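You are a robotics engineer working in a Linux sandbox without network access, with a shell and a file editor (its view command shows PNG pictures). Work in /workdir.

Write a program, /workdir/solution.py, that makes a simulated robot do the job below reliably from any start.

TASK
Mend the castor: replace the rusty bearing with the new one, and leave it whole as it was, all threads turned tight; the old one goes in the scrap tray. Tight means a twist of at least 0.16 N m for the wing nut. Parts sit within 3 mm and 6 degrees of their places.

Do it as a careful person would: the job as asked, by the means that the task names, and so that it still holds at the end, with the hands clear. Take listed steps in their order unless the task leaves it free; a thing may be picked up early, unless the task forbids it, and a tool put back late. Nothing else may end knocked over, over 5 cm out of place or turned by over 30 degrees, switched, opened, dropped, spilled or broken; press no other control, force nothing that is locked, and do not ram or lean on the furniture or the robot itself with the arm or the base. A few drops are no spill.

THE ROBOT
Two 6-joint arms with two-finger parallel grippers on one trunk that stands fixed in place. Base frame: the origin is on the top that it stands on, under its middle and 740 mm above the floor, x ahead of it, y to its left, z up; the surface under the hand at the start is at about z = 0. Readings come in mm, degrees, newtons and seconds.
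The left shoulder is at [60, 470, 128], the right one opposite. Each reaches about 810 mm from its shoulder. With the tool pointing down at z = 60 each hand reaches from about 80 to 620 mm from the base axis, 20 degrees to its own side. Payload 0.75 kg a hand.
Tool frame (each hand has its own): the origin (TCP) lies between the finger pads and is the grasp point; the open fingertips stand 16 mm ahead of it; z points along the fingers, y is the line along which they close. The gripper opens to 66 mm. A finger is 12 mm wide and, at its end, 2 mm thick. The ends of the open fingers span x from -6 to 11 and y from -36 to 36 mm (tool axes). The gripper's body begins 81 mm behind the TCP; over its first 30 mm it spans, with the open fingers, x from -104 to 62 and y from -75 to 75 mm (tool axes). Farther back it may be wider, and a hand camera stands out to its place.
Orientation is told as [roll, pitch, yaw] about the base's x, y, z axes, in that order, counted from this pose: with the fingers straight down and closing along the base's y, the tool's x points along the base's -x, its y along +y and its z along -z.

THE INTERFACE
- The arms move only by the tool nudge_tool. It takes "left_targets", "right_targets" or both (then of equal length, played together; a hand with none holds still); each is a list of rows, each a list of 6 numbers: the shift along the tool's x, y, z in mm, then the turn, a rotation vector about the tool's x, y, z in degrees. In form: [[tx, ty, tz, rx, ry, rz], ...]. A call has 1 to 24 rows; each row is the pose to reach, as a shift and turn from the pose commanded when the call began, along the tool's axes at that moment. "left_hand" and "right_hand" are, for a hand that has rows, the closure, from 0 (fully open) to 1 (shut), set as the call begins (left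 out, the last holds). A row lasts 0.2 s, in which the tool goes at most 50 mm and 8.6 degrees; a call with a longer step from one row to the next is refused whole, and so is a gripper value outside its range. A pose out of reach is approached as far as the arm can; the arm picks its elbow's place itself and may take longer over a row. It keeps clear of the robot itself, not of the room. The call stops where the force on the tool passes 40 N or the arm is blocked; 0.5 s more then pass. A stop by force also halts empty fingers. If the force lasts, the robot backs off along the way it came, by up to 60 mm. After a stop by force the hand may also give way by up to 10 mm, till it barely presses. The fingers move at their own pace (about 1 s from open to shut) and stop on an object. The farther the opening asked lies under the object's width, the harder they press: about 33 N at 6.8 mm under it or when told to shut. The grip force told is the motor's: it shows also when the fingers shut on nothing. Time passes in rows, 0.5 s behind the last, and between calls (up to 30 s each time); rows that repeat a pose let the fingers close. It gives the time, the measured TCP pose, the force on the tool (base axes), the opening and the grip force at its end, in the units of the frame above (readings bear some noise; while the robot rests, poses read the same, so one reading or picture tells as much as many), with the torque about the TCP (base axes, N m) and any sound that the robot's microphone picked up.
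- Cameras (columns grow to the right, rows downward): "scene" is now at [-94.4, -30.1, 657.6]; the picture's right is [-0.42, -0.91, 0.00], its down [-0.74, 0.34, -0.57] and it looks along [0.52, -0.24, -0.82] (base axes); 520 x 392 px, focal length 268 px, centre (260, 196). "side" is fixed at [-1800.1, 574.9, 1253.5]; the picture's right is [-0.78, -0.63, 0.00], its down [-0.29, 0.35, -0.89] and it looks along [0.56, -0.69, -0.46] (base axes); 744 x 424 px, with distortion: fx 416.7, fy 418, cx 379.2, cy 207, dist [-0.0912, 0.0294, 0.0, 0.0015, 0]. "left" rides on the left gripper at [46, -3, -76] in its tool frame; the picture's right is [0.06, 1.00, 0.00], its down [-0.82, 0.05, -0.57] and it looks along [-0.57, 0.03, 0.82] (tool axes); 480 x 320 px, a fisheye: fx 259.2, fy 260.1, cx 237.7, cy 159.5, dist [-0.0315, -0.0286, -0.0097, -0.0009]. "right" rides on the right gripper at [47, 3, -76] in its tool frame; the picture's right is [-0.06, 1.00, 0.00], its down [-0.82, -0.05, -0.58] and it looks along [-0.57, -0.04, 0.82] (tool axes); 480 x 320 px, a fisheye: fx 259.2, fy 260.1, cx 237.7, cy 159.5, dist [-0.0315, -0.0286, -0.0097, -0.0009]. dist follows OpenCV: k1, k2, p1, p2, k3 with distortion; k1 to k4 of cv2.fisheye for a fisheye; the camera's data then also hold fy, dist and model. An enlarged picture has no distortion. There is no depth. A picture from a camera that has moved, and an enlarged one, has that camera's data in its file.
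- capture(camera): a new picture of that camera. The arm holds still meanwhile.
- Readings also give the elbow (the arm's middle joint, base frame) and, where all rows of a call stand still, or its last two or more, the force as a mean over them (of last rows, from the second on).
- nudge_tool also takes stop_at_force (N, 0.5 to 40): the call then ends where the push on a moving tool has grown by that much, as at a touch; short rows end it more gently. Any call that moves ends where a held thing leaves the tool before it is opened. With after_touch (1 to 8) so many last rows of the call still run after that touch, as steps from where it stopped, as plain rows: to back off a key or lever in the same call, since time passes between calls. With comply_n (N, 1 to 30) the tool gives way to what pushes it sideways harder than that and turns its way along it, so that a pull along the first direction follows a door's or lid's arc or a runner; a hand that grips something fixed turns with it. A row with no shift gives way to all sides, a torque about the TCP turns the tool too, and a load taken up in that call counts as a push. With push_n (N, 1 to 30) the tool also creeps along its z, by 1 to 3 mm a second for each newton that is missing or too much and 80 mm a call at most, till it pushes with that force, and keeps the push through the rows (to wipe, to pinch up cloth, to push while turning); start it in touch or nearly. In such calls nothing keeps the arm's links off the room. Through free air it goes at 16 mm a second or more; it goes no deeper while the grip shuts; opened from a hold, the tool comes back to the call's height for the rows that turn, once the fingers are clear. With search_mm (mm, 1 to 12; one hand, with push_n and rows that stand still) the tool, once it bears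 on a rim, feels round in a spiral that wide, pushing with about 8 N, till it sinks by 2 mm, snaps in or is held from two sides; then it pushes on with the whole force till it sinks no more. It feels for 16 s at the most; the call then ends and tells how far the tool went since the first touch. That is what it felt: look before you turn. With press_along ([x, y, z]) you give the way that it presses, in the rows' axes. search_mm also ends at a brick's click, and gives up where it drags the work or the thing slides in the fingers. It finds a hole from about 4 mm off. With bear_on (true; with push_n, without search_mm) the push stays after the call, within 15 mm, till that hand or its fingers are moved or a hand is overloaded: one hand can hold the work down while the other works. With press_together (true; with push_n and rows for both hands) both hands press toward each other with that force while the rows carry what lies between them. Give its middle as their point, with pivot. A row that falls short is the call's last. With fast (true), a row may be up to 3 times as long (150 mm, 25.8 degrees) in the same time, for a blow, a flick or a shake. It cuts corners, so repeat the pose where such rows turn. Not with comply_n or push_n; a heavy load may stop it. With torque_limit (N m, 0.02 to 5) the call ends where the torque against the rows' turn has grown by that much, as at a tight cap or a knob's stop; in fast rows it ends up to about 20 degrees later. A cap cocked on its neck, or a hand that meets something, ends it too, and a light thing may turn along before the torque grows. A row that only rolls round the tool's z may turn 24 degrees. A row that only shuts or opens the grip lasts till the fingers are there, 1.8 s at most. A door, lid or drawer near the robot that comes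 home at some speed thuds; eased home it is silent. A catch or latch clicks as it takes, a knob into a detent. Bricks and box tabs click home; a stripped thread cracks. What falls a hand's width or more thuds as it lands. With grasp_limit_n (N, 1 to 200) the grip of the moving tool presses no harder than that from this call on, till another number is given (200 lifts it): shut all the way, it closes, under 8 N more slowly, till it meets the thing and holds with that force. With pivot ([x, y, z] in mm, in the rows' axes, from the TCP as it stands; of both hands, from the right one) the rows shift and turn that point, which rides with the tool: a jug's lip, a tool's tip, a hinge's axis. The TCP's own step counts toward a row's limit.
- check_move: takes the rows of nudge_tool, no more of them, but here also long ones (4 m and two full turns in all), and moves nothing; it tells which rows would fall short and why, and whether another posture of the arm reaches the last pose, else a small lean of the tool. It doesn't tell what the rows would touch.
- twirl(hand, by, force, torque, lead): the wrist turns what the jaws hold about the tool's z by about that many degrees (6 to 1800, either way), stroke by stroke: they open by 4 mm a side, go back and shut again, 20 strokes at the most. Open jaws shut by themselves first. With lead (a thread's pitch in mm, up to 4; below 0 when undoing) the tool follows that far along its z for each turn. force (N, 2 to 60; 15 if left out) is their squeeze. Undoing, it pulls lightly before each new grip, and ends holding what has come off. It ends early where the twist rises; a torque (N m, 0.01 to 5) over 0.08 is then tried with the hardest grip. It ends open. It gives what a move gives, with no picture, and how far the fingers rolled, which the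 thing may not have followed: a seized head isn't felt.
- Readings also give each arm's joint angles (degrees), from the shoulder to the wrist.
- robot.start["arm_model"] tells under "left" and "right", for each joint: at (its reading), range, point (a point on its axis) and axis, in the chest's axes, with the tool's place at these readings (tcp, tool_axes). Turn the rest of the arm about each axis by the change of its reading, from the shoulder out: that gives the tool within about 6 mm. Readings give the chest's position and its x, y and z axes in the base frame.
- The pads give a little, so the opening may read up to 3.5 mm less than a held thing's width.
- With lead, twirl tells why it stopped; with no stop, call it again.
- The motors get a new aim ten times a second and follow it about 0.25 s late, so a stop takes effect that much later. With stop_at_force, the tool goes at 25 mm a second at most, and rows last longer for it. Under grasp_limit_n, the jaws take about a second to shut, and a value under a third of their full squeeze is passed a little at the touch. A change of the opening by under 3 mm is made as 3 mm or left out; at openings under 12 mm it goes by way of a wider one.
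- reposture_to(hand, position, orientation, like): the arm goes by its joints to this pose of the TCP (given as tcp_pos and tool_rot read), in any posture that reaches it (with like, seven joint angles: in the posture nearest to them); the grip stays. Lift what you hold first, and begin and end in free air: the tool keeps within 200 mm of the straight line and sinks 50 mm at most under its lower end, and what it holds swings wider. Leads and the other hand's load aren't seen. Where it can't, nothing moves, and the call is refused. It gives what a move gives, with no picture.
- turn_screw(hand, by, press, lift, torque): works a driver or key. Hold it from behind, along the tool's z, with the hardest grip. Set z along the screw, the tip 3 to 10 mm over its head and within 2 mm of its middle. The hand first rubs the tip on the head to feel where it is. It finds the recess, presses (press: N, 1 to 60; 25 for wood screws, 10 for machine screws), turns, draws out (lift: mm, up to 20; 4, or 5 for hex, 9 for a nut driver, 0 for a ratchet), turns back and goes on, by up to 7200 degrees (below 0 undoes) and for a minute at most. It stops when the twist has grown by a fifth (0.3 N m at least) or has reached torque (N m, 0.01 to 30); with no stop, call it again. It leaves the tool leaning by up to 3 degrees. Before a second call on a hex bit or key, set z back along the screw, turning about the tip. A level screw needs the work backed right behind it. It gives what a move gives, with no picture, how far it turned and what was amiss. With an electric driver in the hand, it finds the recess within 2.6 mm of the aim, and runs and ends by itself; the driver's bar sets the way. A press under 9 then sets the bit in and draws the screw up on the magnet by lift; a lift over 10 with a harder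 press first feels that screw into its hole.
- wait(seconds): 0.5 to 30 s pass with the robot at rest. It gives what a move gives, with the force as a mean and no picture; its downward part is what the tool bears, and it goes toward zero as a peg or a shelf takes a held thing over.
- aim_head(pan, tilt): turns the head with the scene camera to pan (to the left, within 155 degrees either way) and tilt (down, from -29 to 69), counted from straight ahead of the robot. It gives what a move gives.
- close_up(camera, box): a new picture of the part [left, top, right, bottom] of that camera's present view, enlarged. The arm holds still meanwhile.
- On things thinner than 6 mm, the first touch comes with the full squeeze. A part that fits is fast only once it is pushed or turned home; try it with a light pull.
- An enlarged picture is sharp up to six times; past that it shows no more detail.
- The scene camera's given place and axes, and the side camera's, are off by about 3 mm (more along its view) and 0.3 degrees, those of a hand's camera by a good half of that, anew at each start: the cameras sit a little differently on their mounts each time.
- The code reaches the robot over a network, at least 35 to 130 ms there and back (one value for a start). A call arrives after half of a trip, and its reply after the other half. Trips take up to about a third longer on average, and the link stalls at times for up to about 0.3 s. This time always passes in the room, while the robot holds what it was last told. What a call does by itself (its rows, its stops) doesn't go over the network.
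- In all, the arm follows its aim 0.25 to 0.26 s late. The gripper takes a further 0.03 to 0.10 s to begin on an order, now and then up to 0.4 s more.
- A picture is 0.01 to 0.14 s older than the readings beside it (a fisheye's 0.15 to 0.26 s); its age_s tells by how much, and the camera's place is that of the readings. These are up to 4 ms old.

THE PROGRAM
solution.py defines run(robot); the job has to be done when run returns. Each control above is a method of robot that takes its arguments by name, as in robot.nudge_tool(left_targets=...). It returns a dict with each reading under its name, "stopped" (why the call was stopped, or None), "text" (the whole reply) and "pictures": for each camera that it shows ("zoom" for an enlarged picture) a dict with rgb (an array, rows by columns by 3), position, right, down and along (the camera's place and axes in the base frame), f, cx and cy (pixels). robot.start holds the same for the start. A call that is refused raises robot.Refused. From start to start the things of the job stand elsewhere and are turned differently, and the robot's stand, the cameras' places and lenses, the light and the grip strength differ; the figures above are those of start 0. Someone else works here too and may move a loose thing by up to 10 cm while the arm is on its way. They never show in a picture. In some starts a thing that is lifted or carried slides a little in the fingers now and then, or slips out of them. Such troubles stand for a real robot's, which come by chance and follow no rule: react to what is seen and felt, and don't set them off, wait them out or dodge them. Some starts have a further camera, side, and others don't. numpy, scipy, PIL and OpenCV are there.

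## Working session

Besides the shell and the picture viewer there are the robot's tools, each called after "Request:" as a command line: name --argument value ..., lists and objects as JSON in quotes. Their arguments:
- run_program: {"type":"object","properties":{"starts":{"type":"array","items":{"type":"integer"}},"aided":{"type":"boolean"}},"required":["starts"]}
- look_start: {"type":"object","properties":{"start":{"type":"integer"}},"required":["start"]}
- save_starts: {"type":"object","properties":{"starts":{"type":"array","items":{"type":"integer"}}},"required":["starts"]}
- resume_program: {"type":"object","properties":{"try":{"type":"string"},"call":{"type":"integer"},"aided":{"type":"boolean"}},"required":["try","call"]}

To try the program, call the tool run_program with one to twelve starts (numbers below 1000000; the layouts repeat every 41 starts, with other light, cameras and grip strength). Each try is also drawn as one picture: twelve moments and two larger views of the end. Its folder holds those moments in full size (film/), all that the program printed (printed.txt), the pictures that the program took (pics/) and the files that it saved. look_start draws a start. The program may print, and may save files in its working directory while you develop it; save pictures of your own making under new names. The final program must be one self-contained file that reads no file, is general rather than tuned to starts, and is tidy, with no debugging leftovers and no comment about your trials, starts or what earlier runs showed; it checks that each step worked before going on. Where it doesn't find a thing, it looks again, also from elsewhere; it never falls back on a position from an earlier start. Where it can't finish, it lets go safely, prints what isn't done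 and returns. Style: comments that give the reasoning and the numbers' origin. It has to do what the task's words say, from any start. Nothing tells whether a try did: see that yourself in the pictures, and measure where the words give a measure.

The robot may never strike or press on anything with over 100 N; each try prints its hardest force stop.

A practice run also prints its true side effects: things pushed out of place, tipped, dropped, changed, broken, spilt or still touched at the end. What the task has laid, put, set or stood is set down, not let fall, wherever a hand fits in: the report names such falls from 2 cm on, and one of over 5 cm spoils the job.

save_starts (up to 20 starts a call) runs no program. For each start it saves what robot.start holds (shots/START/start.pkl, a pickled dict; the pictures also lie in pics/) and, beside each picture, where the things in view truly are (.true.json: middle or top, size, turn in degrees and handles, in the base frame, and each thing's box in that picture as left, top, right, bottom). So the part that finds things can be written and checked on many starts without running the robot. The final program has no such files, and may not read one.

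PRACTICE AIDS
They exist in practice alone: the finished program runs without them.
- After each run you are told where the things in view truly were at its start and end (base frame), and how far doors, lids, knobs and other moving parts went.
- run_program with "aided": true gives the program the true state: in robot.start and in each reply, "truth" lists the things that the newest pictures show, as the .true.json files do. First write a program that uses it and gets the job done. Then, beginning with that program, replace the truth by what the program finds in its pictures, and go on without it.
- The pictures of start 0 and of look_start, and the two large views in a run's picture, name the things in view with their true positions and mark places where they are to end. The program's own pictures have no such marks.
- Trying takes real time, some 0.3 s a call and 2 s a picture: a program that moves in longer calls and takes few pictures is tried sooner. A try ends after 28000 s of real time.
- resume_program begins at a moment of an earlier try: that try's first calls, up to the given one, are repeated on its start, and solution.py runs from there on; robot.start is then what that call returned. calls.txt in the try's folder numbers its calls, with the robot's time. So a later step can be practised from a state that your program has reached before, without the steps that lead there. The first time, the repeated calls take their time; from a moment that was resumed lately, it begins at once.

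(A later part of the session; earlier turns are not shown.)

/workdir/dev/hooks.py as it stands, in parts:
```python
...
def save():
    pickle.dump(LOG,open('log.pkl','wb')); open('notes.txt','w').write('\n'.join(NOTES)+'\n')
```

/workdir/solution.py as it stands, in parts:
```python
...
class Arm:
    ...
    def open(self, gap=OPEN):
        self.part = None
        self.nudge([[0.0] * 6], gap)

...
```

View /workdir/runs/089_start392/film.png

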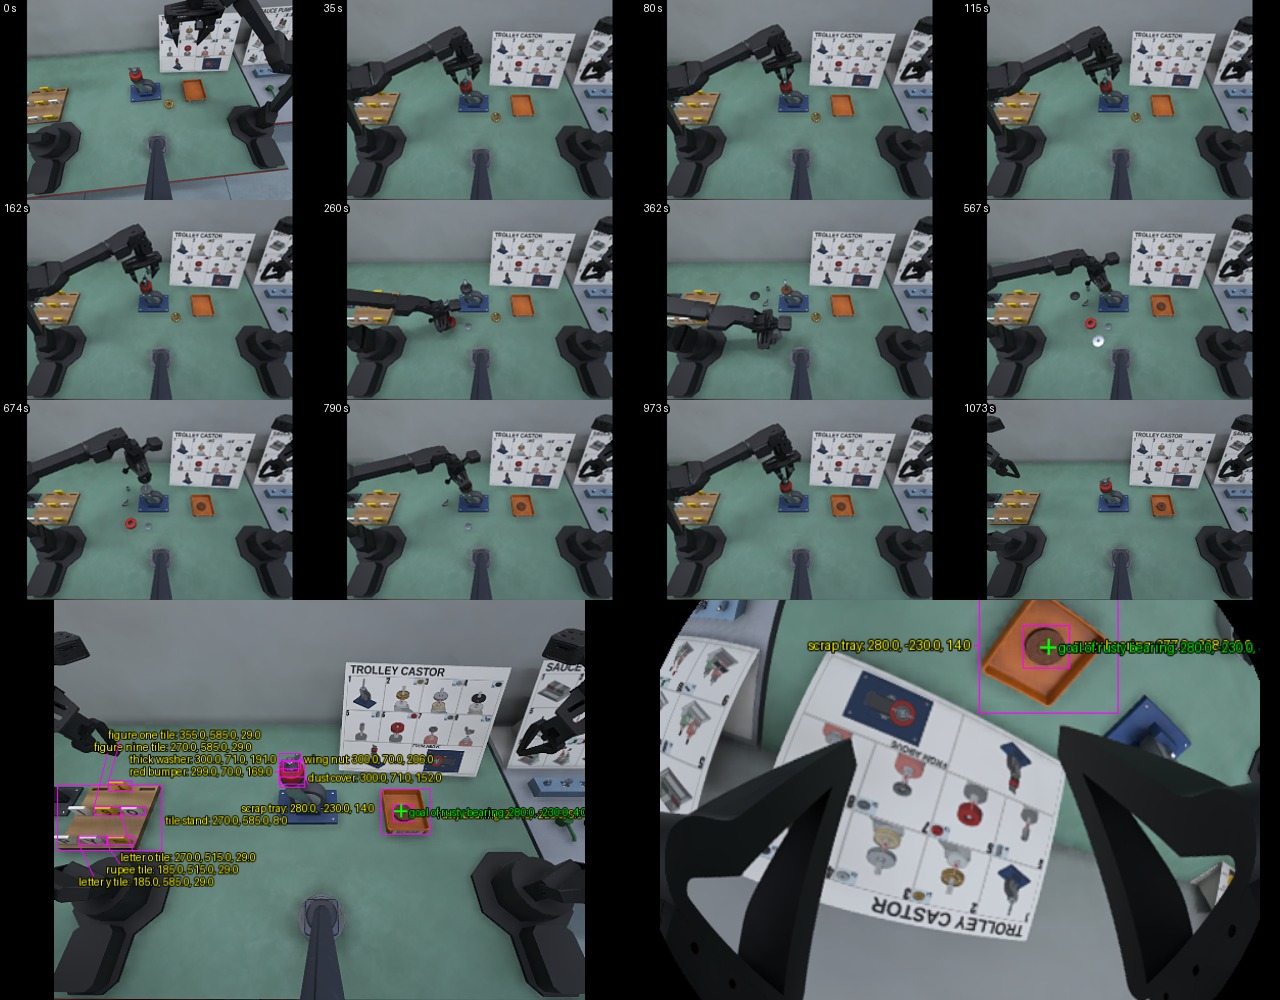

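```bash
cd /workdir; cp solution.py dev/final_089.py; tail -32 runs/089_start392/calls.txt | cut -c1-200; echo; tail -32 runs/089_start386/calls.txt | cut -c1-200; cat dev/x_twist.py; cat dev/x_nut.py | head -40
```

```text
635 1011.6 s nudge_tool
636 1013.0 s nudge_tool
637 1015.1 s nudge_tool
638 1015.2 s close_up
639 1016.4 s nudge_tool
640 1018.7 s nudge_tool
641 1024.3 s nudge_tool
642 1029.4 s nudge_tool
643 1030.8 s nudge_tool
644 1032.9 s nudge_tool
645 1033.0 s close_up
646 1034.3 s nudge_tool
647 1036.7 s nudge_tool
648 1043.1 s nudge_tool
649 1048.0 s nudge_tool
650 1049.3 s nudge_tool
651 1051.1 s nudge_tool
652 1051.1 s close_up
653 1053.0 s nudge_tool
654 1054.4 s nudge_tool
655 1056.7 s nudge_tool
656 1061.1 s nudge_tool
657 1062.2 s nudge_tool
658 1064.1 s nudge_tool
659 1064.1 s close_up
660 1066.0 s nudge_tool
661 1067.7 s nudge_tool
662 1072.0 s nudge_tool
663 1073.0 s aim_head
664 1073.0 s capture
665 1073.1 s close_up
666 1073.3 s close_up

682 1123.7 s close_up
683 1125.3 s nudge_tool
684 1127.7 s nudge_tool
685 1133.2 s nudge_tool
686 1137.2 s nudge_tool
687 1141.3 s nudge_tool
688 1142.9 s nudge_tool
689 1145.3 s nudge_tool
690 1145.4 s close_up
691 1147.0 s nudge_tool
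692 1149.3 s nudge_tool
693 1153.7 s nudge_tool
694 1157.7 s nudge_tool
695 1161.8 s nudge_tool
696 1163.6 s nudge_tool
697 1165.6 s nudge_tool
698 1165.7 s close_up
699 1167.8 s nudge_tool
700 1169.2 s nudge_tool
701 1170.5 s nudge_tool
702 1172.9 s nudge_tool
703 1177.5 s nudge_tool
704 1178.8 s nudge_tool
705 1180.8 s nudge_tool
706 1180.9 s close_up
707 1182.8 s nudge_tool
708 1184.6 s nudge_tool
709 1189.1 s nudge_tool
710 1190.2 s aim_head
711 1190.2 s capture
712 1190.4 s close_up
713 1190.5 s close_up
def main(J):
    arm=J.fitter; J.grip_on_stem(OLD)
    arm.line(arm.pose()[0]+8*UP,speed=40)
    def twist(force,amp,n=16):
        p,R=arm.pose(); Rr=arm.read_pose()[1]; ax=UP@R; piv=R.T@(arm.load()[0]+OLD.middle-p)
        rows=[[0,0,0,*(ax*amp*s)] for s in ([.5,1,.5,0,-.5,-1,-.5,0]*3)[:n]]
        arm.nudge(rows,push_n=force,press_along=ax.tolist(),pivot=piv.tolist())
        print('twist',force,amp,arm.tip(),arm.gap(),arm.reading('contact_force'),arm.reading('ft_torque')[2])
    print('start',arm.tip(),arm.gap())
    arm.press(14,14,UP); print('plain14',arm.tip(),arm.gap(),arm.reading('contact_force'))
    twist(14,12); arm.look(); print(arm.load()[0])
    twist(14,16); arm.look(); print(arm.load()[0])
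    arm.press(18,14,UP); print('plain18',arm.tip(),arm.gap(),arm.reading('contact_force'))
    twist(18,16); arm.look(); print(arm.load()[0])
    twist(18,16); arm.look(); print(arm.load()[0])
    twist(22,16); arm.look(); print(arm.load()[0])
def main(J):
    rng=np.random.default_rng(SEED); room=J.room
    ready=lambda: J.fitter.part is NUT and not J.fitter.askew
    for i in range(COUNT):
        n0=NCALL[0]
        try:
            J.searches=0
            J.persist(ready,lambda:J.advance(NUT,J.CASTOR),'nut')
        except Impasse as e:
            print(i,'IMPASSE',e); return
        print(i,'ready after',NCALL[0]-n0,'calls, at',NCALL[0])
        a=J.fitter
        for _ in range(20):
            place=room.castor+rng.uniform(120,190)*toward(bearing_of(a.chain.shoulder-room.castor)+rng.uniform(-60,60))+rng.uniform(90,200)*UP
            R=tool_axes(a.heading(place)+rng.uniform(-60,60),rng.uniform(35,62))
            if a.joints_for(place,R) is not None and room.clearance(place,R,30,room.columns())>15: break
        try:
            J.travel(a,place,R); a.open(); note('DROP',place)
        except Mishap: pass
        J.failed=[]
```

```bash
cd /workdir; sed -n 1,215p src/c_arm.py
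```

```text
# ---------------------------------------------------------------------------------------------
# The arms
# ---------------------------------------------------------------------------------------------

class Link:
    """Calls the robot and remembers the newest value of every reading."""

    def __init__(self, robot):
        self.robot, self.state, self.mat_hues = robot, dict(robot.start), {}

    def __call__(self, control, **arguments):
        try:
            reply = getattr(self.robot, control)(**arguments)
        except self.robot.Refused as refusal:
            raise Mishap(f"{control} was refused: {refusal}") from None
        self.state.update(reply)
        return reply

    def picture(self, camera, box=None):
        if box is None:
            picture = self("capture", camera=camera)["pictures"][camera]
        else:
            picture = self("close_up", camera=camera, box=[float(b) for b in box])["pictures"]["zoom"]
        return View(picture, camera, self.mat_hues.get(camera, np.zeros(2)))

    def learn_hue(self, view, points):
        """Most of these points are on the mat: that gives its hue as this camera sees it."""
        view.mat_hue = view.mat_hue + np.median(view.colour(points[view.shows(points)]), 0)[:2]
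        self.mat_hues[view.camera] = view.mat_hue


class Chain:
    """An arm's kinematics, from the model that the robot gives of itself."""
    JOINTS = [0, 1, 3, 4, 5, 6]  # the third of the seven readings belongs to no joint

    def __init__(self, model, chest, chest_axes):
        frame = np.array(chest_axes, float).T
        self.rest = np.array(model["at"], float)[self.JOINTS]
        self.range = np.array(model["range"], float)[self.JOINTS]
        self.points = np.array(model["point"], float)[self.JOINTS] @ frame.T + chest
        self.axes = unit(np.array(model["axis"], float)[self.JOINTS] @ frame.T)
        self.p = frame @ model["tcp"] + chest
        u, _, vt = np.linalg.svd(frame @ np.array(model["tool_axes"]).T)
        self.R = u @ vt
        self.shoulder, elbow, wrist = self.points[[1, 2, 4]]
        self.length, self.hand = norm(elbow - self.shoulder) + norm(wrist - elbow), norm(self.p - wrist)

    def links(self, q):
        """The TCP's place and axes, and a point on each joint with its axis."""
        R, t, points, axes = LEVEL, np.zeros(3), [], []
        turns = Rotation.from_rotvec(self.axes * (q - self.rest)[:, None], degrees=True).as_matrix()
        for turn, point, axis in zip(turns, self.points, self.axes):
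            points.append(R @ point + t)
            axes.append(R @ axis)
            R, t = R @ turn, t + R @ (point - turn @ point)
        return R @ self.p + t, R @ self.R, np.array(points), np.array(axes)

    def forward(self, q):
        """The TCP's place and axes, and their change per degree of each joint."""
        p, R, points, axes = self.links(q)
        return p, R, np.vstack([np.radians(np.cross(axes, p - points)).T, axes.T])

    def inverse(self, p, R, q=None):
        if q is None:
            q = self.rest.copy()
            if R[2, 0] < -0.65:
                q[4] = -30  # to lean by over 40 degrees, the wrist bends the other way
            q[0] += self.axes[0, 2] * wrap(bearing_of(p - self.hand * R[:, 2] - self.shoulder))
            q[5] += rotvec(R @ self.forward(q)[1].T) @ self.forward(q)[2][3:, 5]
        for _ in range(30):
            at, axes, J = self.forward(q)
            step = np.linalg.solve(J.T @ J + 1e-4 * np.eye(6), J.T @ np.r_[p - at, rotvec(R @ axes.T)])
            q = q + step * min(1, 15 / max(abs(step).max(), 1e-9))
            if abs(step).max() < 0.01:
                break
        return q

    def slack(self, p, R):
        """How much farther the wrist could be from the shoulder, in mm."""
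        return self.length - norm(p - self.hand * R[:, 2] - self.shoulder)


class Arm:
    """Moves one arm. Its poses are true ones: the readings, corrected by what its camera saw."""
    PLAY = np.array([0.25, 0.58, 0.30, 0.2, 0.08, 0.2])  # degrees that friction keeps each joint behind
    NEAR = (115, 0, 365, 250)  # the part of the hand's picture that holds the fingertips and the work

    def __init__(self, link, side):
        self.link, self.side, state = link, side, link.state
        self.chain = Chain(state["arm_model"][side], np.array(state["chest position"]), state["chest axes"])
        self.lag = np.zeros(6)  # how far each joint is behind its command
        self.trail = []  # the joint angles at the stops of its last journey
        self.shift, self.skew = np.zeros(3), LEVEL  # from the pose as read to the true one
        self.errors = []  # poses, each with the shift and skew that were seen there
        self.mount = None  # from the camera's given place to its true one, in the tool frame
        self.part, self.grasp = None, None  # what is held, and its pose in the tool frame
        self.least_gap = 0.0  # any narrower, and the fingers have lost it
        self.grip_lean = 0.0  # see load_lean: what that was when the part was gripped
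        self.askew = False  # whether the part had tipped over by then, or has pivoted since

    def reading(self, name):
        return np.array(self.link.state[f"{self.side}_{name}"], float)

    def read_pose(self):
        turn = Rotation.from_euler("xyz", self.reading("tool_rot"), degrees=True)
        return self.reading("tcp_pos"), turn.as_matrix() @ DOWN

    def pose(self):
        p, R = self.read_pose()
        return p + self.shift, self.skew @ R

    def tip(self):
        p, R = self.pose()
        return p + R @ TIP

    def gap(self):
        return float(self.reading("finger_gap"))

    def load(self):
        """The pose of the part that is held."""
        p, R = self.pose()
        return p + R @ self.grasp[0], R @ self.grasp[1]

    def set_load(self, place, axes):
        p, R = self.pose()
        self.grasp = R.T @ (place - p), R.T @ axes

    def load_lean(self):
        """The lean of the hand at which the held part is upright."""
        return bearing_of(-self.grasp[1][[2, 0], 2])

    def load_side(self):
        """For a part that is held by its ends: 1 if its top points along the tool's y, else -1. For others 0."""
        return round(self.grasp[1][1, 2] / 1.4)

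    def pose_for_load(self, place, heading):
        """The tool's pose that has the held part upright with its foot at this place."""
        R = tool_axes(heading, 0)
        R = righting(R @ self.grasp[1][:, 2]) @ R
        return place - R @ self.grasp[0], R

    def joints(self):
        """The joint angles, which are read to 0.1 degree, refined by the finer reading of the pose."""
        q = self.reading("joint angles")[Chain.JOINTS]
        (p, R), (at, axes, J) = self.read_pose(), self.chain.forward(q)
        sure = 1 / np.repeat([0.15, 0.06], 3)
        A, miss = J * sure[:, None], sure * np.r_[p - at, rotvec(R @ axes.T)]
        return q + np.clip(np.linalg.solve(A.T @ A + np.eye(6) / 0.04 ** 2, A.T @ miss), -0.1, 0.1)

    def slack(self, p, R):
        return self.chain.slack(p - self.shift, self.skew.T @ R)

    def joints_for(self, p, R, slack=10):
        """The joint angles for a pose, or None if it leaves less slack: so many mm, or half as many degrees."""
        if self.slack(p, R) < slack:
            return None
        q = self.chain.inverse(p - self.shift, self.skew.T @ R)
        # Rolled by more than 117 degrees, the gripper's bracket would come against the forearm.
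        spare = min(*(q - self.chain.range[:, 0]), *(self.chain.range[:, 1] - q), 117 - abs(q[5]))
        return q if spare > slack / 2 and norm(self.chain.forward(q)[0] + self.shift - p) < 1 else None

    def heading(self, p):
        """The way that the arm points when it reaches for p."""
        return bearing_of(p - self.chain.shoulder)

    def nudge(self, rows, gap=None, **options):
        if gap is not None:
            options[f"{self.side}_hand"] = float(np.clip(1 - gap / OPEN, 0, 1))
        stopped = self.link("nudge_tool", **{f"{self.side}_targets": rows}, **options)["stopped"]
        if self.part and (self.gap() < self.least_gap or "left the tool" in (stopped or "")):
            name, self.part, self.lag = self.part.name, None, np.zeros(6)
            raise Mishap(f"the {name} has left the fingers")
        if stopped:
            self.lag = np.zeros(6)
            if not {"torque_limit", "search_mm", "stop_at_force"} & options.keys():
                raise Mishap(stopped)
        return stopped

    def drive(self, path, rest=0, **options):
        """Play a list of joint angles, one a row, each led by the play of its joints."""
        path, rows = [self.joints()] + list(path), []
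        p0, R0, _ = self.chain.forward(path[0] + self.lag)
        for i in range(1, len(path)):
            trend = path[min(i + 2, len(path) - 1)] - path[max(min(i - 1, len(path) - 4), 0)]
            self.lag += (np.sign(trend) * self.PLAY - self.lag) * np.clip((abs(trend) - 0.03) / 0.05, 0, 1)
            p, R, _ = self.chain.forward(path[i] + self.lag)
            rows.append(np.r_[R0.T @ (p - p0), rotvec(R0.T @ R)].tolist())
        if norm(rows[0][:3]) > 45 or norm(rows[0][3:]) > 7.5:  # the arm has fallen behind by nearly a row's limit
            rows.insert(0, [value / 2 for value in rows[0]])
        self.nudge(rows + rows[-1:] * rest, **options)
        self.lag = np.clip(path[-1] + self.lag - self.joints(), -self.PLAY, self.PLAY)

    @staticmethod
    def easing(distance, angle, speed):
        """Row by row, the share of a move that starts and ends softly (250 mm/s^2, 30 degrees/s)."""
        seconds = max(1.5 * distance / speed, 1.5 * angle / 30, np.sqrt(6 * distance / 250))
        count = max(int(np.ceil(seconds / 0.2)), 1)
        t = np.arange(1, count + 1) / count
        return t * t * (3 - 2 * t)

    def play(self, path, rest=0, **options):
        """Like drive, in as many calls as it takes."""
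        for start in range(0, len(path), 21):
            self.drive(path[start:start + 21], rest * (start + 21 >= len(path)), **options)

    def swing(self, goal, **options):
        """Go to these joint angles, each joint at a steady share of its way."""
        q = self.joints()
        poses = [self.chain.forward(q + (goal - q) * t) for t in np.linspace(0, 1, 7)]
        distance = 6 * max(norm(a[0] - b[0]) for a, b in zip(poses, poses[1:]))
        angle = 6 * max(norm(rotvec(a[1].T @ b[1])) for a, b in zip(poses, poses[1:]))
        self.play([q + (goal - q) * t for t in self.easing(distance, angle, 190)], **options)

    def line(self, p, R=None, speed=80, **options):
        """Go in a straight line."""
```

```bash
cd /workdir; sed -n 215,290p src/c_arm.py; cat > dev/probe.py <<'E'
import numpy as np
def run(robot):
    def show(tag,o):
        t=[x for x in robot.capture(camera='left').get('truth',[]) if x['name']=='wing nut']
        print(tag,'Tz %.2f'%o['left_ft_torque'][2],'j7 %.1f'%o['left_joint angles'][6],'gap',o['left_finger_gap'],t and (t[0]['centre'],t[0]['foot_top_z'],t[0]['yaw']),(o.get('stopped') or '')[:110])
    def roll(a,**k): return robot.nudge_tool(left_targets=[[0,0,0,0,0,a*s] for s in (.5,1,1,1)],**k)
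    show('at the stop',robot.start)
    for i in range(2): show('on',roll(3))
    for i in range(14): show('back',roll(-12))
    show('open',robot.nudge_tool(left_targets=[[0]*6],left_hand=0))
    for i in range(2): show('free back',roll(-6))
    for i in range(3): show('free on',roll(6))
E
cp dev/probe.py solution.py
```

```text
        """Go in a straight line."""
        (p0, R0), path = self.pose(), [self.joints()]
        at, axes, _ = self.chain.forward(path[0])
        turn = rotvec((R0 if R is None else R) @ R0.T)
        for t in self.easing(norm(p - p0), norm(turn), speed):
            step = at + (p - p0) * t, rot(*turn * t) @ axes
            if self.chain.slack(*step) < min(1, self.chain.slack(at, axes)):
                raise Mishap("a straight move would lead out of reach")
            path.append(self.chain.inverse(*step, path[-1]))
        self.play(path[1:], **options)

    def rise(self, height, **options):
        """Go straight up. Where that would lead out of reach, the hand also leans farther, about its fingertips."""
        tip, R = self.tip() + height * UP, self.pose()[1]
        leaning = (rot(*more * toward(self.heading(tip) - 90)) @ R for more in range(0, 30, 2))
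        R = next((axes for axes in leaning if self.slack(tip - axes @ TIP, axes) > 4), R)
        self.line(tip - R @ TIP, R, **options)

    def trim(self, p, R, **options):
        """Make up a small miss, if possible without the shoulder's joints, which move in jerks."""
        q, (p0, R0) = self.joints(), self.pose()
        J, miss = self.chain.forward(q)[2], np.r_[p - p0, rotvec(R @ R0.T)]
        sure = 1 / np.array([0.3, 0.3, 0.5, 0.8, 0.8, 0.8])  # mm and degrees that matter alike
        choices = []
        for free, price in (([2, 3, 4, 5], 0), ([0, 2, 3, 4, 5], 1), ([1, 2, 3, 4, 5], 5), (range(6), 6)):
            A, step = J[:, free] * sure[:, None], np.zeros(6)
            step[list(free)] = np.linalg.solve(A.T @ A + np.eye(len(free)), A.T @ (sure * miss))
            choices.append((norm(sure * (J @ step - miss)) ** 2 + price, step))
        step = min(choices, key=lambda choice: choice[0])[1]
        self.drive([q + step * t for t in (0.3, 0.7, 1)], **options)

    def reach(self, p, R, within=1.0, tries=4, **options):
        """Go to a pose and make up for what the soft joints fall short."""
        before = np.inf
        for _ in range(tries):
            p0, R0 = self.pose()
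            miss, angle = norm(p - p0), norm(rotvec(R @ R0.T))
            if norm((p - p0) / within) < 1 and angle < 2:
                break
            # Where most of the way is still to go, to ask for it again would only double the push on an obstacle.
            if miss > max(0.6 * before, 12):
                raise Mishap("the hand is blocked")
            (self.trim if miss < 10 and angle < 3 else self.line)(p, R, **options)
            before = miss if miss > 12 else np.inf

    def roll(self, angle, rise=0.0, pace=22.5, **options):
        """Turn about the tool's z, clockwise from above, by `pace` degrees a row."""
        count = max(int(np.ceil(abs(angle) / pace)), 1)
        return self.nudge([[0, 0, -rise * i / count, 0, 0, angle * i / count] for i in range(1, count + 1)],
                          **options)

    def press(self, force, rows=8, way=-UP, **options):
        """Creep along `way` till the hand presses with this force, or back till it does no more."""
        self.nudge([[0.0] * 6] * rows, push_n=force, press_along=(way @ self.read_pose()[1]).tolist(), **options)

    def sink(self, calls, floor=-np.inf):
        """Feel the way down, till the hand rests on something or the TCP is below `floor`."""
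        for _ in range(calls):
            before = self.pose()[0][2]
            self.press(3)
            if not floor < self.pose()[0][2] < before - 1:
                break

    def relax(self):
        """Sink to a touch. That stop unbends the arm, which would else spring aside when the fingers open."""
        self.nudge([[*(-8 * UP @ self.read_pose()[1]), 0, 0, 0]], stop_at_force=1)

    def open(self, gap=OPEN):
        self.part = None
        self.nudge([[0.0] * 6], gap)

    def take(self, part, place, axes):
        """Shut the fingers on a part in that pose; their gap tells whether they have got it."""
        self.nudge([[0.0] * 6], 0, grasp_limit_n=part.squeeze)
        # The fingers part toward their roots; their pads give by up to 3.5 mm, and rubber a little more.
        # The nut is held more lightly: there, so narrow a gap means that the hub is half squeezed out.
```

Request:
resume_program --try "089_start386" --call 703 --aided true

```text
start 386: the program ran to its end; ended at 1209 s after 45 calls; force stops 0; side effects: castor nut is still touched; picture: runs/090_start386/film.png
truly, at the start (base frame, mm): new bearing middle [275.0, -222.0, 5.0], turned 163.0 degrees; top race middle [350.0, -30.0, 141.0], turned -90.0 degrees; dust cover middle [350.0, -30.0, 151.0], turned -90.0 degrees; steel sleeve middle [350.0, -30.0, 172.0], turned -90.0 degrees; red bumper middle [350.0, -30.0, 168.0], turned -90.0 degrees; thick washer middle [350.0, -30.0, 190.0], turned -90.0 degrees; wing nut middle [350.0, -30.0, 206.0], turned -90.0 degrees; rusty bearing middle [350.0, -30.0, 133.0], turned -90.0 degrees; castor scrap top [330.0, -330.0, 4.0], turned -90.0 degrees; figure nine tile middle [320.0, 485.0, 29.0], turned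 -90.0 degrees; letter o tile middle [320.0, 415.0, 29.0], turned -90.0 degrees; letter y tile middle [235.0, 485.0, 29.0], turned -90.0 degrees; letter i tile middle [320.0, 555.0, 29.0], turned -90.0 degrees; rupee tile middle [235.0, 415.0, 29.0], turned -90.0 degrees; figure one tile middle [405.0, 485.0, 29.0], turned -90.0 degrees; letter p tile middle [235.0, 555.0, 29.0], turned -90.0 degrees
truly, at the end (base frame, mm): new bearing middle [350.0, -29.0, 133.0], turned 133.0 degrees; dust cover middle [350.0, -30.0, 151.0], turned -110.0 degrees; red bumper middle [350.0, -31.0, 168.0], turned -89.0 degrees; thick washer middle [350.0, -31.0, 190.0], turned -88.0 degrees; wing nut middle [350.0, -30.0, 206.0], turned 34.0 degrees; rusty bearing middle [326.0, -332.0, 9.0], turned -18.0 degrees; castor scrap top [325.0, -327.0, 4.0], turned -90.0 degrees; rupee tile middle [235.0, 415.0, 29.0], turned -90.0 degrees; letter o tile middle [320.0, 415.0, 29.0], turned -90.0 degrees; letter y tile middle [235.0, 485.0, 29.0], turned -90.0 degrees; figure nine tile middle [320.0, 485.0, 29.0], turned -90.0 degrees; tile stand middle [320.0, 485.0, 8.0], turned -90.0 degrees; letter p tile middle [235.0, 555.0, 29.0], turned -90.0 degrees; letter i tile middle [320.0, 555.0, 29.0], turned -90.0 degrees; figure one tile middle [405.0, 485.0, 29.0], turned -90.0 degrees; scrap tray middle [325.0, -327.0, 14.0], turned -90.0 degrees
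at the stop Tz 0.01 j7 -0.3 gap 66.0 ([350.0, -30.0, 206.0], [194.0, 218.0], 34.0) stopped in row 12 (right hand): the torque grew by the amount asked; the commanded pose is now the measured on
on Tz 0.11 j7 -2.6 gap 66.0 ([350.0, -30.0, 206.0], [194.0, 218.0], 34.0) 
on Tz 0.04 j7 -5.8 gap 66.0 ([350.0, -30.0, 206.0], [194.0, 218.0], 34.0) 
back Tz -0.15 j7 5.5 gap 66.0 ([350.0, -30.0, 206.0], [194.0, 218.0], 34.0) 
back Tz -0.09 j7 17.1 gap 66.0 ([350.0, -30.0, 206.0], [194.0, 218.0], 34.0) 
back Tz -0.12 j7 29.1 gap 66.0 ([350.0, -30.0, 206.0], [194.0, 218.0], 34.0) 
back Tz -0.16 j7 41.4 gap 66.0 ([350.0, -30.0, 206.0], [194.0, 218.0], 34.0) 
back Tz -0.08 j7 53.1 gap 66.0 ([350.0, -30.0, 206.0], [194.0, 218.0], 34.0) 
back Tz -0.13 j7 65.0 gap 66.0 ([350.0, -30.0, 206.0], [194.0, 218.0], 34.0) 
back Tz -0.07 j7 77.3 gap 66.0 ([350.0, -30.0, 206.0], [194.0, 218.0], 34.0) 
back Tz -0.06 j7 89.1 gap 66.0 ([350.0, -30.0, 206.0], [194.0, 218.0], 34.0) 
back Tz -0.14 j7 101.3 gap 66.0 ([350.0, -30.0, 206.0], [194.0, 218.0], 34.0) 
back Tz -0.15 j7 113.4 gap 66.0 ([350.0, -30.0, 206.0], [194.0, 218.0], 34.0) 
back Tz 0.00 j7 125.3 gap 66.0 ([350.0, -30.0, 206.0], [194.0, 218.0], 34.0) 
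back Tz -0.09 j7 137.1 gap 66.0 ([350.0, -30.0, 206.0], [194.0, 218.0], 34.0) 
back Tz -0.06 j7 149.0 gap 66.0 ([350.0, -30.0, 206.0], [194.0, 218.0], 34.0) 
back Tz -0.11 j7 161.2 gap 66.0 ([350.0, -30.0, 206.0], [194.0, 218.0], 34.0) 
open Tz -0.10 j7 161.2 gap 66.0 ([350.0, -30.0, 206.0], [194.0, 218.0], 34.0) 
free back Tz 0.03 j7 167.4 gap 66.0 ([350.0, -30.0, 206.0], [194.0, 218.0], 34.0) 
free back Tz 0.05 j7 173.6 gap 66.0 ([350.0, -30.0, 206.0], [194.0, 218.0], 34.0) 
free on Tz 0.05 j7 167.9 gap 66.0 ([350.0, -30.0, 206.0], [194.0, 218.0], 34.0) 
free on Tz 0.07 j7 161.9 gap 66.0 ([350.0, -30.0, 206.0], [194.0, 218.0], 34.0) 
free on Tz 0.10 j7 156.2 gap 66.0 ([350.0, -30.0, 206.0], [194.0, 218.0], 34.0)
```

Request:
resume_program --try "089_start392" --call 656 --aided true

```text
start 392: the program ran to its end; ended at 1094 s after 45 calls; force stops 0; side effects: none; picture: runs/091_start392/film.png
truly, at the start (base frame, mm): new bearing middle [212.0, -82.0, 5.0], turned -143.0 degrees; top race middle [300.0, 70.0, 141.0], turned -90.0 degrees; dust cover middle [300.0, 70.0, 151.0], turned -90.0 degrees; steel sleeve middle [300.0, 70.0, 172.0], turned -90.0 degrees; red bumper middle [300.0, 70.0, 168.0], turned -90.0 degrees; thick washer middle [300.0, 70.0, 190.0], turned -90.0 degrees; wing nut middle [300.0, 70.0, 206.0], turned -90.0 degrees; rusty bearing middle [300.0, 70.0, 133.0], turned -90.0 degrees; castor scrap top [280.0, -230.0, 4.0], turned -90.0 degrees; letter o tile middle [270.0, 515.0, 29.0], turned -90.0 degrees; figure nine tile middle [270.0, 585.0, 29.0], turned -90.0 degrees; rupee tile middle [185.0, 515.0, 29.0], turned -90.0 degrees; figure one tile middle [355.0, 585.0, 29.0], turned -90.0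 degrees; letter y tile middle [185.0, 585.0, 29.0], turned -90.0 degrees; tile stand middle [270.0, 585.0, 8.0], turned -90.0 degrees; scrap tray middle [280.0, -230.0, 14.0], turned -90.0 degrees
truly, at the end (base frame, mm): new bearing middle [300.0, 69.0, 133.0], turned -106.0 degrees; dust cover middle [300.0, 71.0, 152.0], turned -79.0 degrees; red bumper middle [299.0, 70.0, 169.0], turned -89.0 degrees; thick washer middle [300.0, 71.0, 191.0], turned -97.0 degrees; wing nut middle [300.0, 70.0, 206.0], turned 52.0 degrees; rusty bearing middle [277.0, -228.0, 9.0], turned 121.0 degrees; castor scrap top [280.0, -230.0, 4.0], turned -90.0 degrees; scrap tray middle [280.0, -230.0, 14.0], turned -90.0 degrees; leaflet middle [515.0, -271.0, 133.0], turned -94.0 degrees; valve ball middle [360.0, -650.0, 44.0], turned -90.0 degrees; green pump head middle [227.0, -660.0, 14.0], turned -90.0 degrees
at the stop Tz -0.20 j7 -42.6 gap 22.1 ([300.0, 70.0, 206.0], [194.0, 218.0], -62.0) stopped in row 13 (left hand): the torque grew by the amount asked; the commanded pose is now the measured one
on Tz 0.47 j7 -44.0 gap 22.1 ([300.0, 70.0, 206.0], [194.0, 218.0], -62.0) 
on Tz 0.41 j7 -47.4 gap 22.4 ([300.0, 70.0, 206.0], [194.0, 218.0], -62.0) 
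back Tz 0.02 j7 -36.2 gap 21.3 ([300.0, 70.0, 206.0], [194.0, 218.0], -62.0) 
back Tz -0.28 j7 -24.5 gap 20.4 ([300.0, 70.0, 206.0], [194.0, 218.0], -62.0) 
back Tz -0.30 j7 -12.6 gap 21.3 ([300.0, 70.0, 206.0], [194.0, 218.0], -62.0) 
back Tz -0.19 j7 -0.3 gap 20.7 ([300.0, 70.0, 206.0], [194.0, 218.0], -62.0) 
back Tz -0.40 j7 11.0 gap 19.6 ([300.0, 70.0, 206.0], [194.0, 218.0], -62.0) 
back Tz -0.42 j7 23.2 gap 19.0 ([300.0, 70.0, 206.0], [194.0, 218.0], -58.0) 
back Tz -0.27 j7 35.3 gap 19.3 ([300.0, 70.0, 206.0], [194.0, 218.0], -46.0) 
back Tz -0.06 j7 47.7 gap 17.6 ([300.0, 70.0, 206.0], [194.0, 218.0], -29.0) 
back Tz -0.05 j7 59.7 gap 16.8 ([300.0, 70.0, 206.0], [194.0, 218.0], -12.0) 
back Tz -0.13 j7 71.5 gap 16.0 ([300.0, 70.0, 206.0], [194.0, 218.0], 3.0) 
back Tz -0.16 j7 83.6 gap 15.7 ([300.0, 70.0, 206.0], [194.0, 218.0], 16.0) 
back Tz -0.20 j7 95.4 gap 15.7 ([300.0, 70.0, 206.0], [194.0, 218.0], 28.0) 
back Tz -0.22 j7 107.1 gap 15.7 ([300.0, 70.0, 206.0], [194.0, 218.0], 39.0) 
back Tz -0.27 j7 119.4 gap 15.4 ([300.0, 70.0, 206.0], [194.0, 218.0], 52.0) 
open Tz -0.07 j7 119.6 gap 65.8 ([300.0, 70.0, 206.0], [194.0, 218.0], 52.0) 
free back Tz -0.09 j7 125.5 gap 65.8 ([300.0, 70.0, 206.0], [194.0, 218.0], 52.0) 
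free back Tz -0.12 j7 131.6 gap 65.8 ([300.0, 70.0, 206.0], [194.0, 218.0], 52.0) 
free on Tz 0.10 j7 126.4 gap 65.8 ([300.0, 70.0, 206.0], [194.0, 218.0], 52.0) 
free on Tz 0.12 j7 120.3 gap 65.8 ([300.0, 70.0, 206.0], [194.0, 218.0], 52.0) 
free on Tz 0.12 j7 114.2 gap 65.8 ([300.0, 70.0, 206.0], [194.0, 218.0], 52.0)
```

```bash
cd /workdir; sed 's/left/right/g' dev/probe.py > solution.py
```

```text
(no output)
```

Request:
resume_program --try "089_start386" --call 703 --aided true

```text
start 386: the program ran to its end; ended at 1213 s after 45 calls; force stops 0; side effects: none; picture: runs/092_start386/film.png
truly, at the start (base frame, mm): new bearing middle [275.0, -222.0, 5.0], turned 163.0 degrees; top race middle [350.0, -30.0, 141.0], turned -90.0 degrees; dust cover middle [350.0, -30.0, 151.0], turned -90.0 degrees; steel sleeve middle [350.0, -30.0, 172.0], turned -90.0 degrees; red bumper middle [350.0, -30.0, 168.0], turned -90.0 degrees; thick washer middle [350.0, -30.0, 190.0], turned -90.0 degrees; wing nut middle [350.0, -30.0, 206.0], turned -90.0 degrees; rusty bearing middle [350.0, -30.0, 133.0], turned -90.0 degrees; castor scrap top [330.0, -330.0, 4.0], turned -90.0 degrees; figure nine tile middle [320.0, 485.0, 29.0], turned -90.0 degrees; letter o tile middle [320.0, 415.0, 29.0], turned -90.0 degrees; letter y tile middle [235.0, 485.0, 29.0], turned -90.0 degrees; letter i tile middle [320.0, 555.0, 29.0], turned -90.0 degrees; rupee tile middle [235.0, 415.0, 29.0], turned -90.0 degrees; figure one tile middle [405.0, 485.0, 29.0], turned -90.0 degrees; letter p tile middle [235.0, 555.0, 29.0], turned -90.0 degrees
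truly, at the end (base frame, mm): top race middle [350.0, -31.0, 141.0], turned -89.0 degrees; dust cover middle [350.0, -30.0, 151.0], turned -110.0 degrees; red bumper middle [350.0, -31.0, 168.0], turned -89.0 degrees; thick washer middle [350.0, -31.0, 190.0], turned -88.0 degrees; wing nut middle [350.0, -30.0, 206.0], turned 140.0 degrees; rusty bearing middle [326.0, -332.0, 9.0], turned -18.0 degrees; castor scrap top [325.0, -327.0, 4.0], turned -90.0 degrees; rupee tile middle [235.0, 415.0, 29.0], turned -90.0 degrees; letter o tile middle [320.0, 415.0, 29.0], turned -90.0 degrees; letter y tile middle [235.0, 485.0, 29.0], turned -90.0 degrees; figure nine tile middle [320.0, 485.0, 29.0], turned -90.0 degrees; tile stand middle [320.0, 485.0, 8.0], turned -90.0 degrees; letter p tile middle [235.0, 555.0, 29.0], turned -90.0 degrees; letter i tile middle [320.0, 555.0, 29.0], turned -90.0 degrees; figure one tile middle [405.0, 485.0, 29.0], turned -90.0 degrees; scrap tray middle [325.0, -327.0, 14.0], turned -90.0 degrees
at the stop Tz -0.13 j7 60.3 gap 22.4 ([350.0, -30.0, 206.0], [194.0, 218.0], 34.0) stopped in row 12 (right hand): the torque grew by the amount asked; the commanded pose is now the measured on
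on Tz 0.45 j7 62.0 gap 22.6 ([350.0, -30.0, 206.0], [194.0, 218.0], 34.0) 
on Tz 0.56 j7 64.6 gap 23.0 ([350.0, -30.0, 206.0], [194.0, 218.0], 34.0) 
back Tz -0.07 j7 54.0 gap 21.5 ([350.0, -30.0, 206.0], [194.0, 218.0], 34.0) 
back Tz -0.28 j7 42.6 gap 20.7 ([350.0, -30.0, 206.0], [194.0, 218.0], 34.0) 
back Tz -0.29 j7 30.5 gap 21.2 ([350.0, -30.0, 206.0], [194.0, 218.0], 34.0) 
back Tz -0.21 j7 18.3 gap 19.8 ([350.0, -30.0, 206.0], [194.0, 218.0], 34.0) 
back Tz -0.40 j7 6.8 gap 19.0 ([350.0, -30.0, 206.0], [194.0, 218.0], 34.0) 
back Tz -0.42 j7 -5.3 gap 18.2 ([350.0, -30.0, 206.0], [194.0, 218.0], 39.0) 
back Tz -0.25 j7 -17.5 gap 18.2 ([350.0, -30.0, 206.0], [194.0, 218.0], 51.0) 
back Tz -0.11 j7 -29.8 gap 18.0 ([350.0, -30.0, 206.0], [194.0, 218.0], 65.0) 
back Tz -0.08 j7 -41.6 gap 17.8 ([350.0, -30.0, 206.0], [194.0, 218.0], 77.0) 
back Tz 0.03 j7 -54.1 gap 17.2 ([350.0, -30.0, 206.0], [194.0, 218.0], 90.0) 
back Tz -0.08 j7 -65.8 gap 16.8 ([350.0, -30.0, 206.0], [194.0, 218.0], 103.0) 
back Tz -0.14 j7 -78.0 gap 16.1 ([350.0, -30.0, 206.0], [194.0, 218.0], 116.0) 
back Tz -0.18 j7 -89.5 gap 15.9 ([350.0, -30.0, 206.0], [194.0, 218.0], 128.0) 
back Tz -0.22 j7 -101.6 gap 15.7 ([350.0, -30.0, 206.0], [194.0, 218.0], 140.0) 
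open Tz -0.16 j7 -101.7 gap 66.0 ([350.0, -30.0, 206.0], [194.0, 218.0], 140.0) 
free back Tz -0.08 j7 -107.8 gap 66.0 ([350.0, -30.0, 206.0], [194.0, 218.0], 140.0) 
free back Tz -0.10 j7 -114.0 gap 66.0 ([350.0, -30.0, 206.0], [194.0, 218.0], 140.0) 
free on Tz 0.10 j7 -108.7 gap 66.0 ([350.0, -30.0, 206.0], [194.0, 218.0], 140.0) 
free on Tz 0.14 j7 -102.6 gap 66.0 ([350.0, -30.0, 206.0], [194.0, 218.0], 140.0) 
free on Tz 0.07 j7 -96.4 gap 66.0 ([350.0, -30.0, 206.0], [194.0, 218.0], 140.0)
```

```bash
cd /workdir; cp dev/final_089.py solution.py; md5sum solution.py; cat src/*.py | md5sum; python - <<'E'
from PIL import Image, ImageDraw
import glob
ims=[]
for s in range(381,393):
    f=sorted(glob.glob(f'/workdir/runs/089_start{s}/film/*.png'))[-1]
    im=Image.open(f).convert('RGB'); ImageDraw.Draw(im).text((4,4),str(s),fill='yellow'); ims.append(im)
w,h=ims[0].size; print(w,h)
M=Image.new('RGB',(4*w,3*h))
for i,im in enumerate(ims): M.paste(im,(i%4*w,i//4*h))
M.save('/tmp/ends.png')
E
```

```text
79d703cca22c0bff9e57c5573783f528  solution.py
79d703cca22c0bff9e57c5573783f528  -
640 400
```

View /tmp/ends.png

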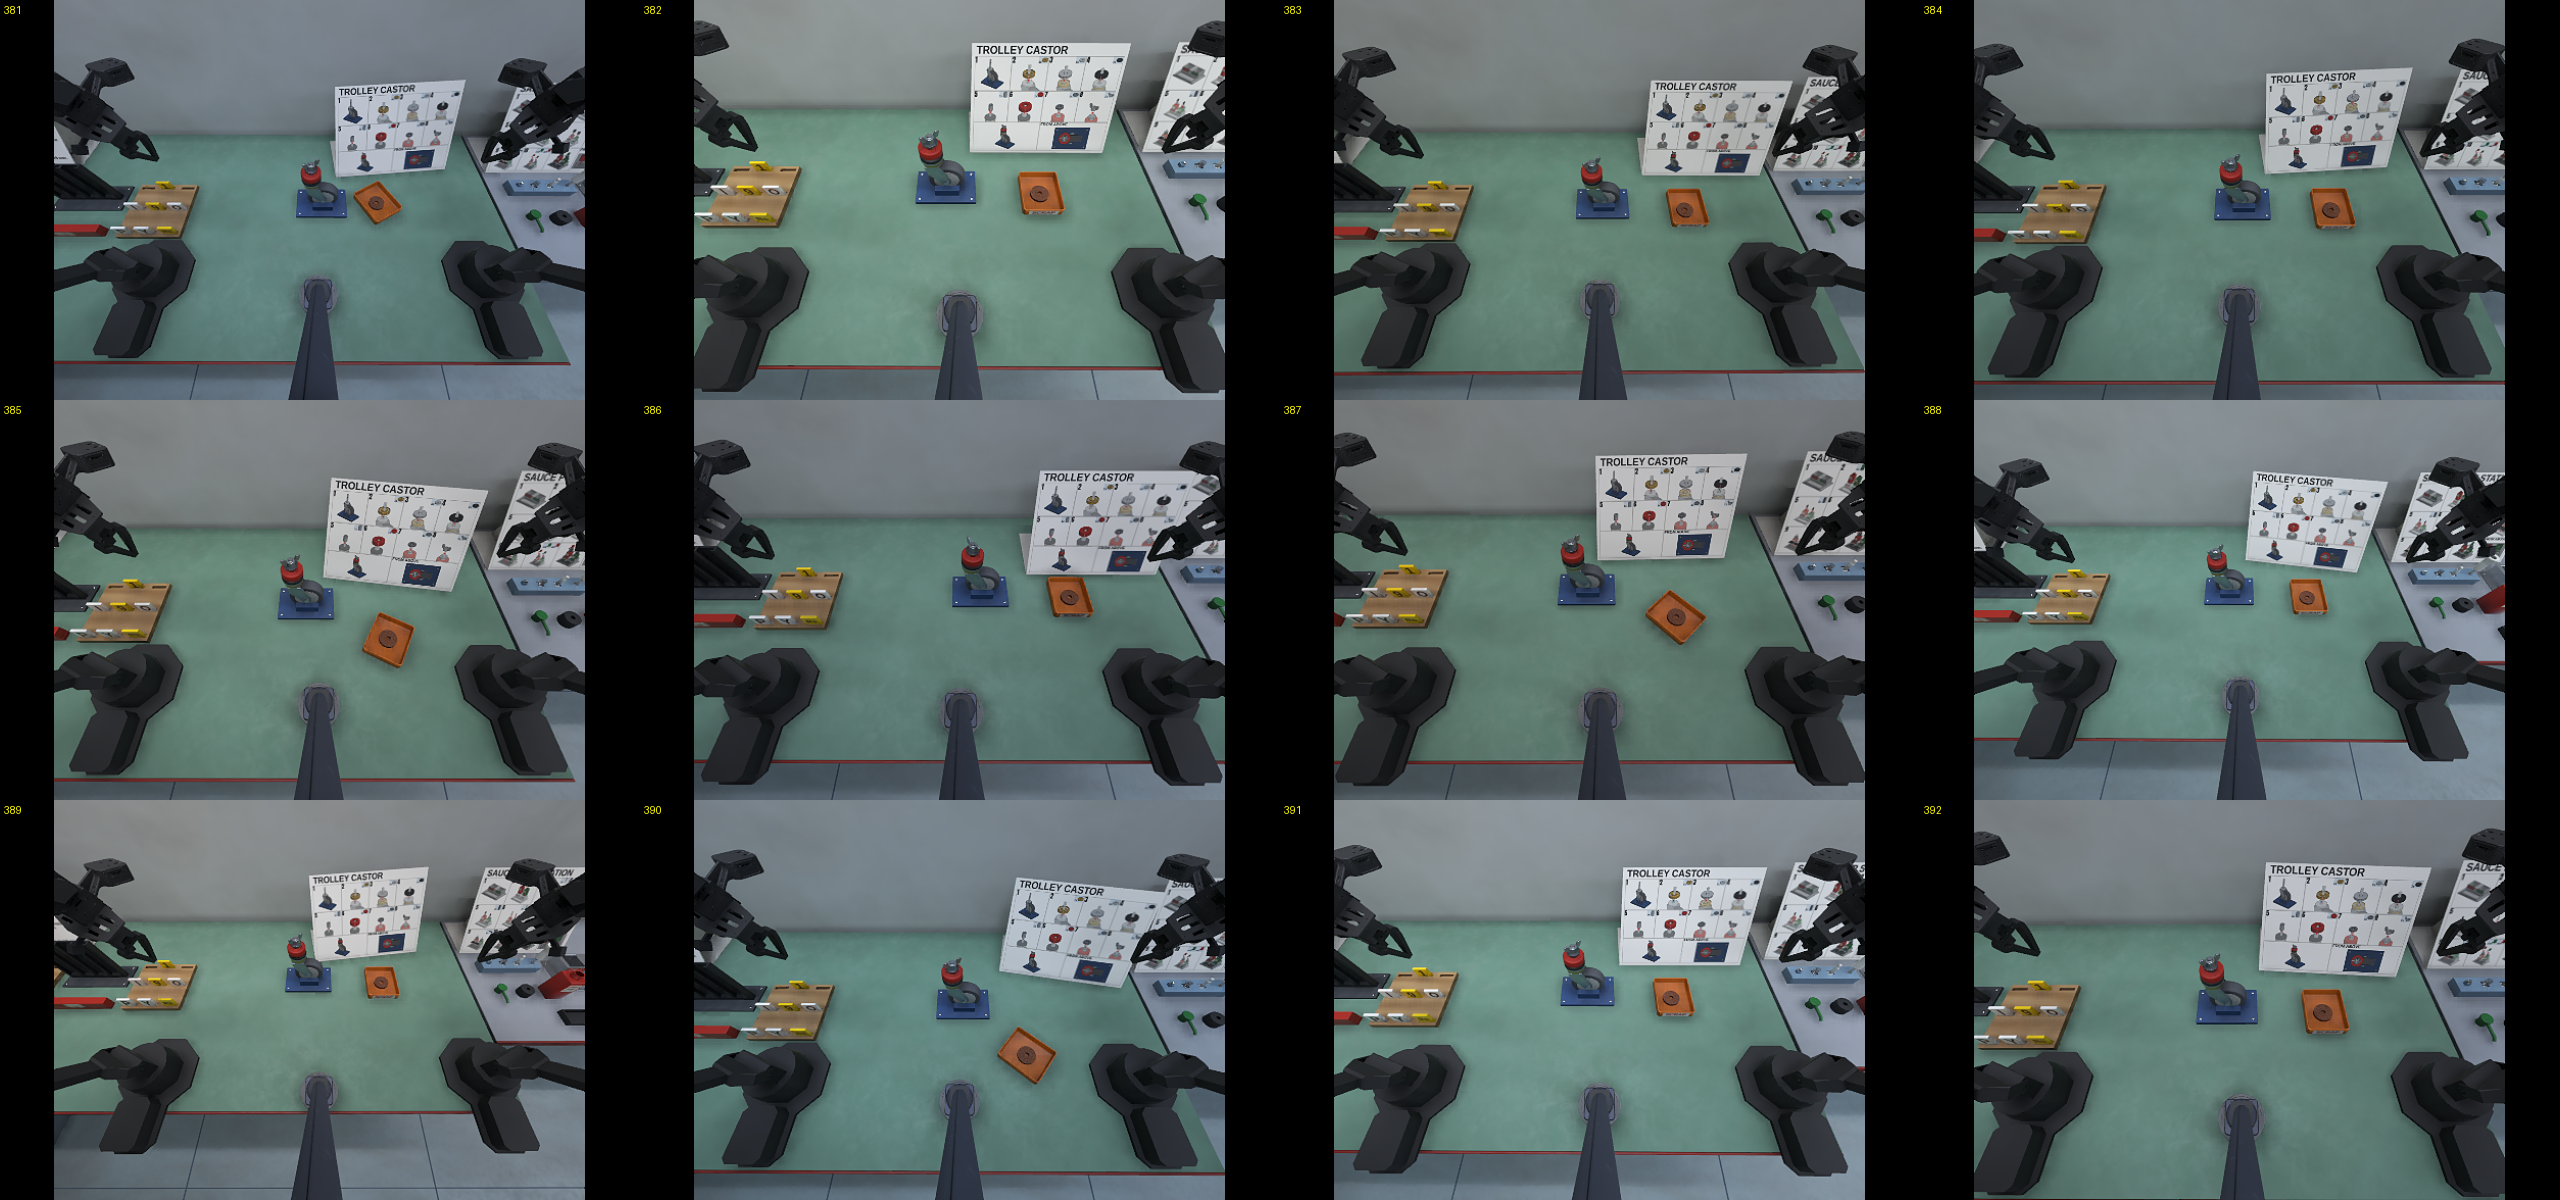

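```bash
cd /workdir; md5sum solution.py runs/089_start381/solution.py; grep -n -i -E "#.*\b(start [0-9]|trial|earlier|runs?|debug|todo|test)\b" solution.py; grep -n "print(" solution.py; sed -n 1,30p solution.py
```

```text
79d703cca22c0bff9e57c5573783f528  solution.py
79d703cca22c0bff9e57c5573783f528  runs/089_start381/solution.py
2135:                print(f"{what}: {mishap}")
2193:            print("The castor is mended, and the rusty bearing lies in the scrap tray.")
2195:            print(f"Giving up: {reason}.")
2197:                print(f"Not done: putting the {part.name} {goal}")
2199:                print("Not done: tightening the wing nut")
"""Mends the castor: takes it apart down to the rusty bearing, scraps that, and builds it up anew.

The head's camera tells where things lie. The arms' readings are millimetres and degrees off, so
each grip and each threading is guided by the hand's own camera: the parts' outlines are fitted
to the picture's edges, and the readings are corrected by the result. Units: mm, degrees, N.
"""
import contextlib
import itertools

import cv2
import numpy as np
from scipy import ndimage
from scipy.spatial.transform import Rotation

UP = np.array([0.0, 0.0, 1.0])
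FLAT = np.array([1.0, 1.0, 0.0])
LEVEL = np.eye(3)
DOWN = np.diag([-1.0, 1.0, -1.0])  # the tool's axes at roll = pitch = yaw = 0
norm = np.linalg.norm


class Mishap(Exception):
    """A step went otherwise than planned: look again, and try anew."""


class Impasse(Exception):
    """The job can't be finished."""


def unit(v):
```

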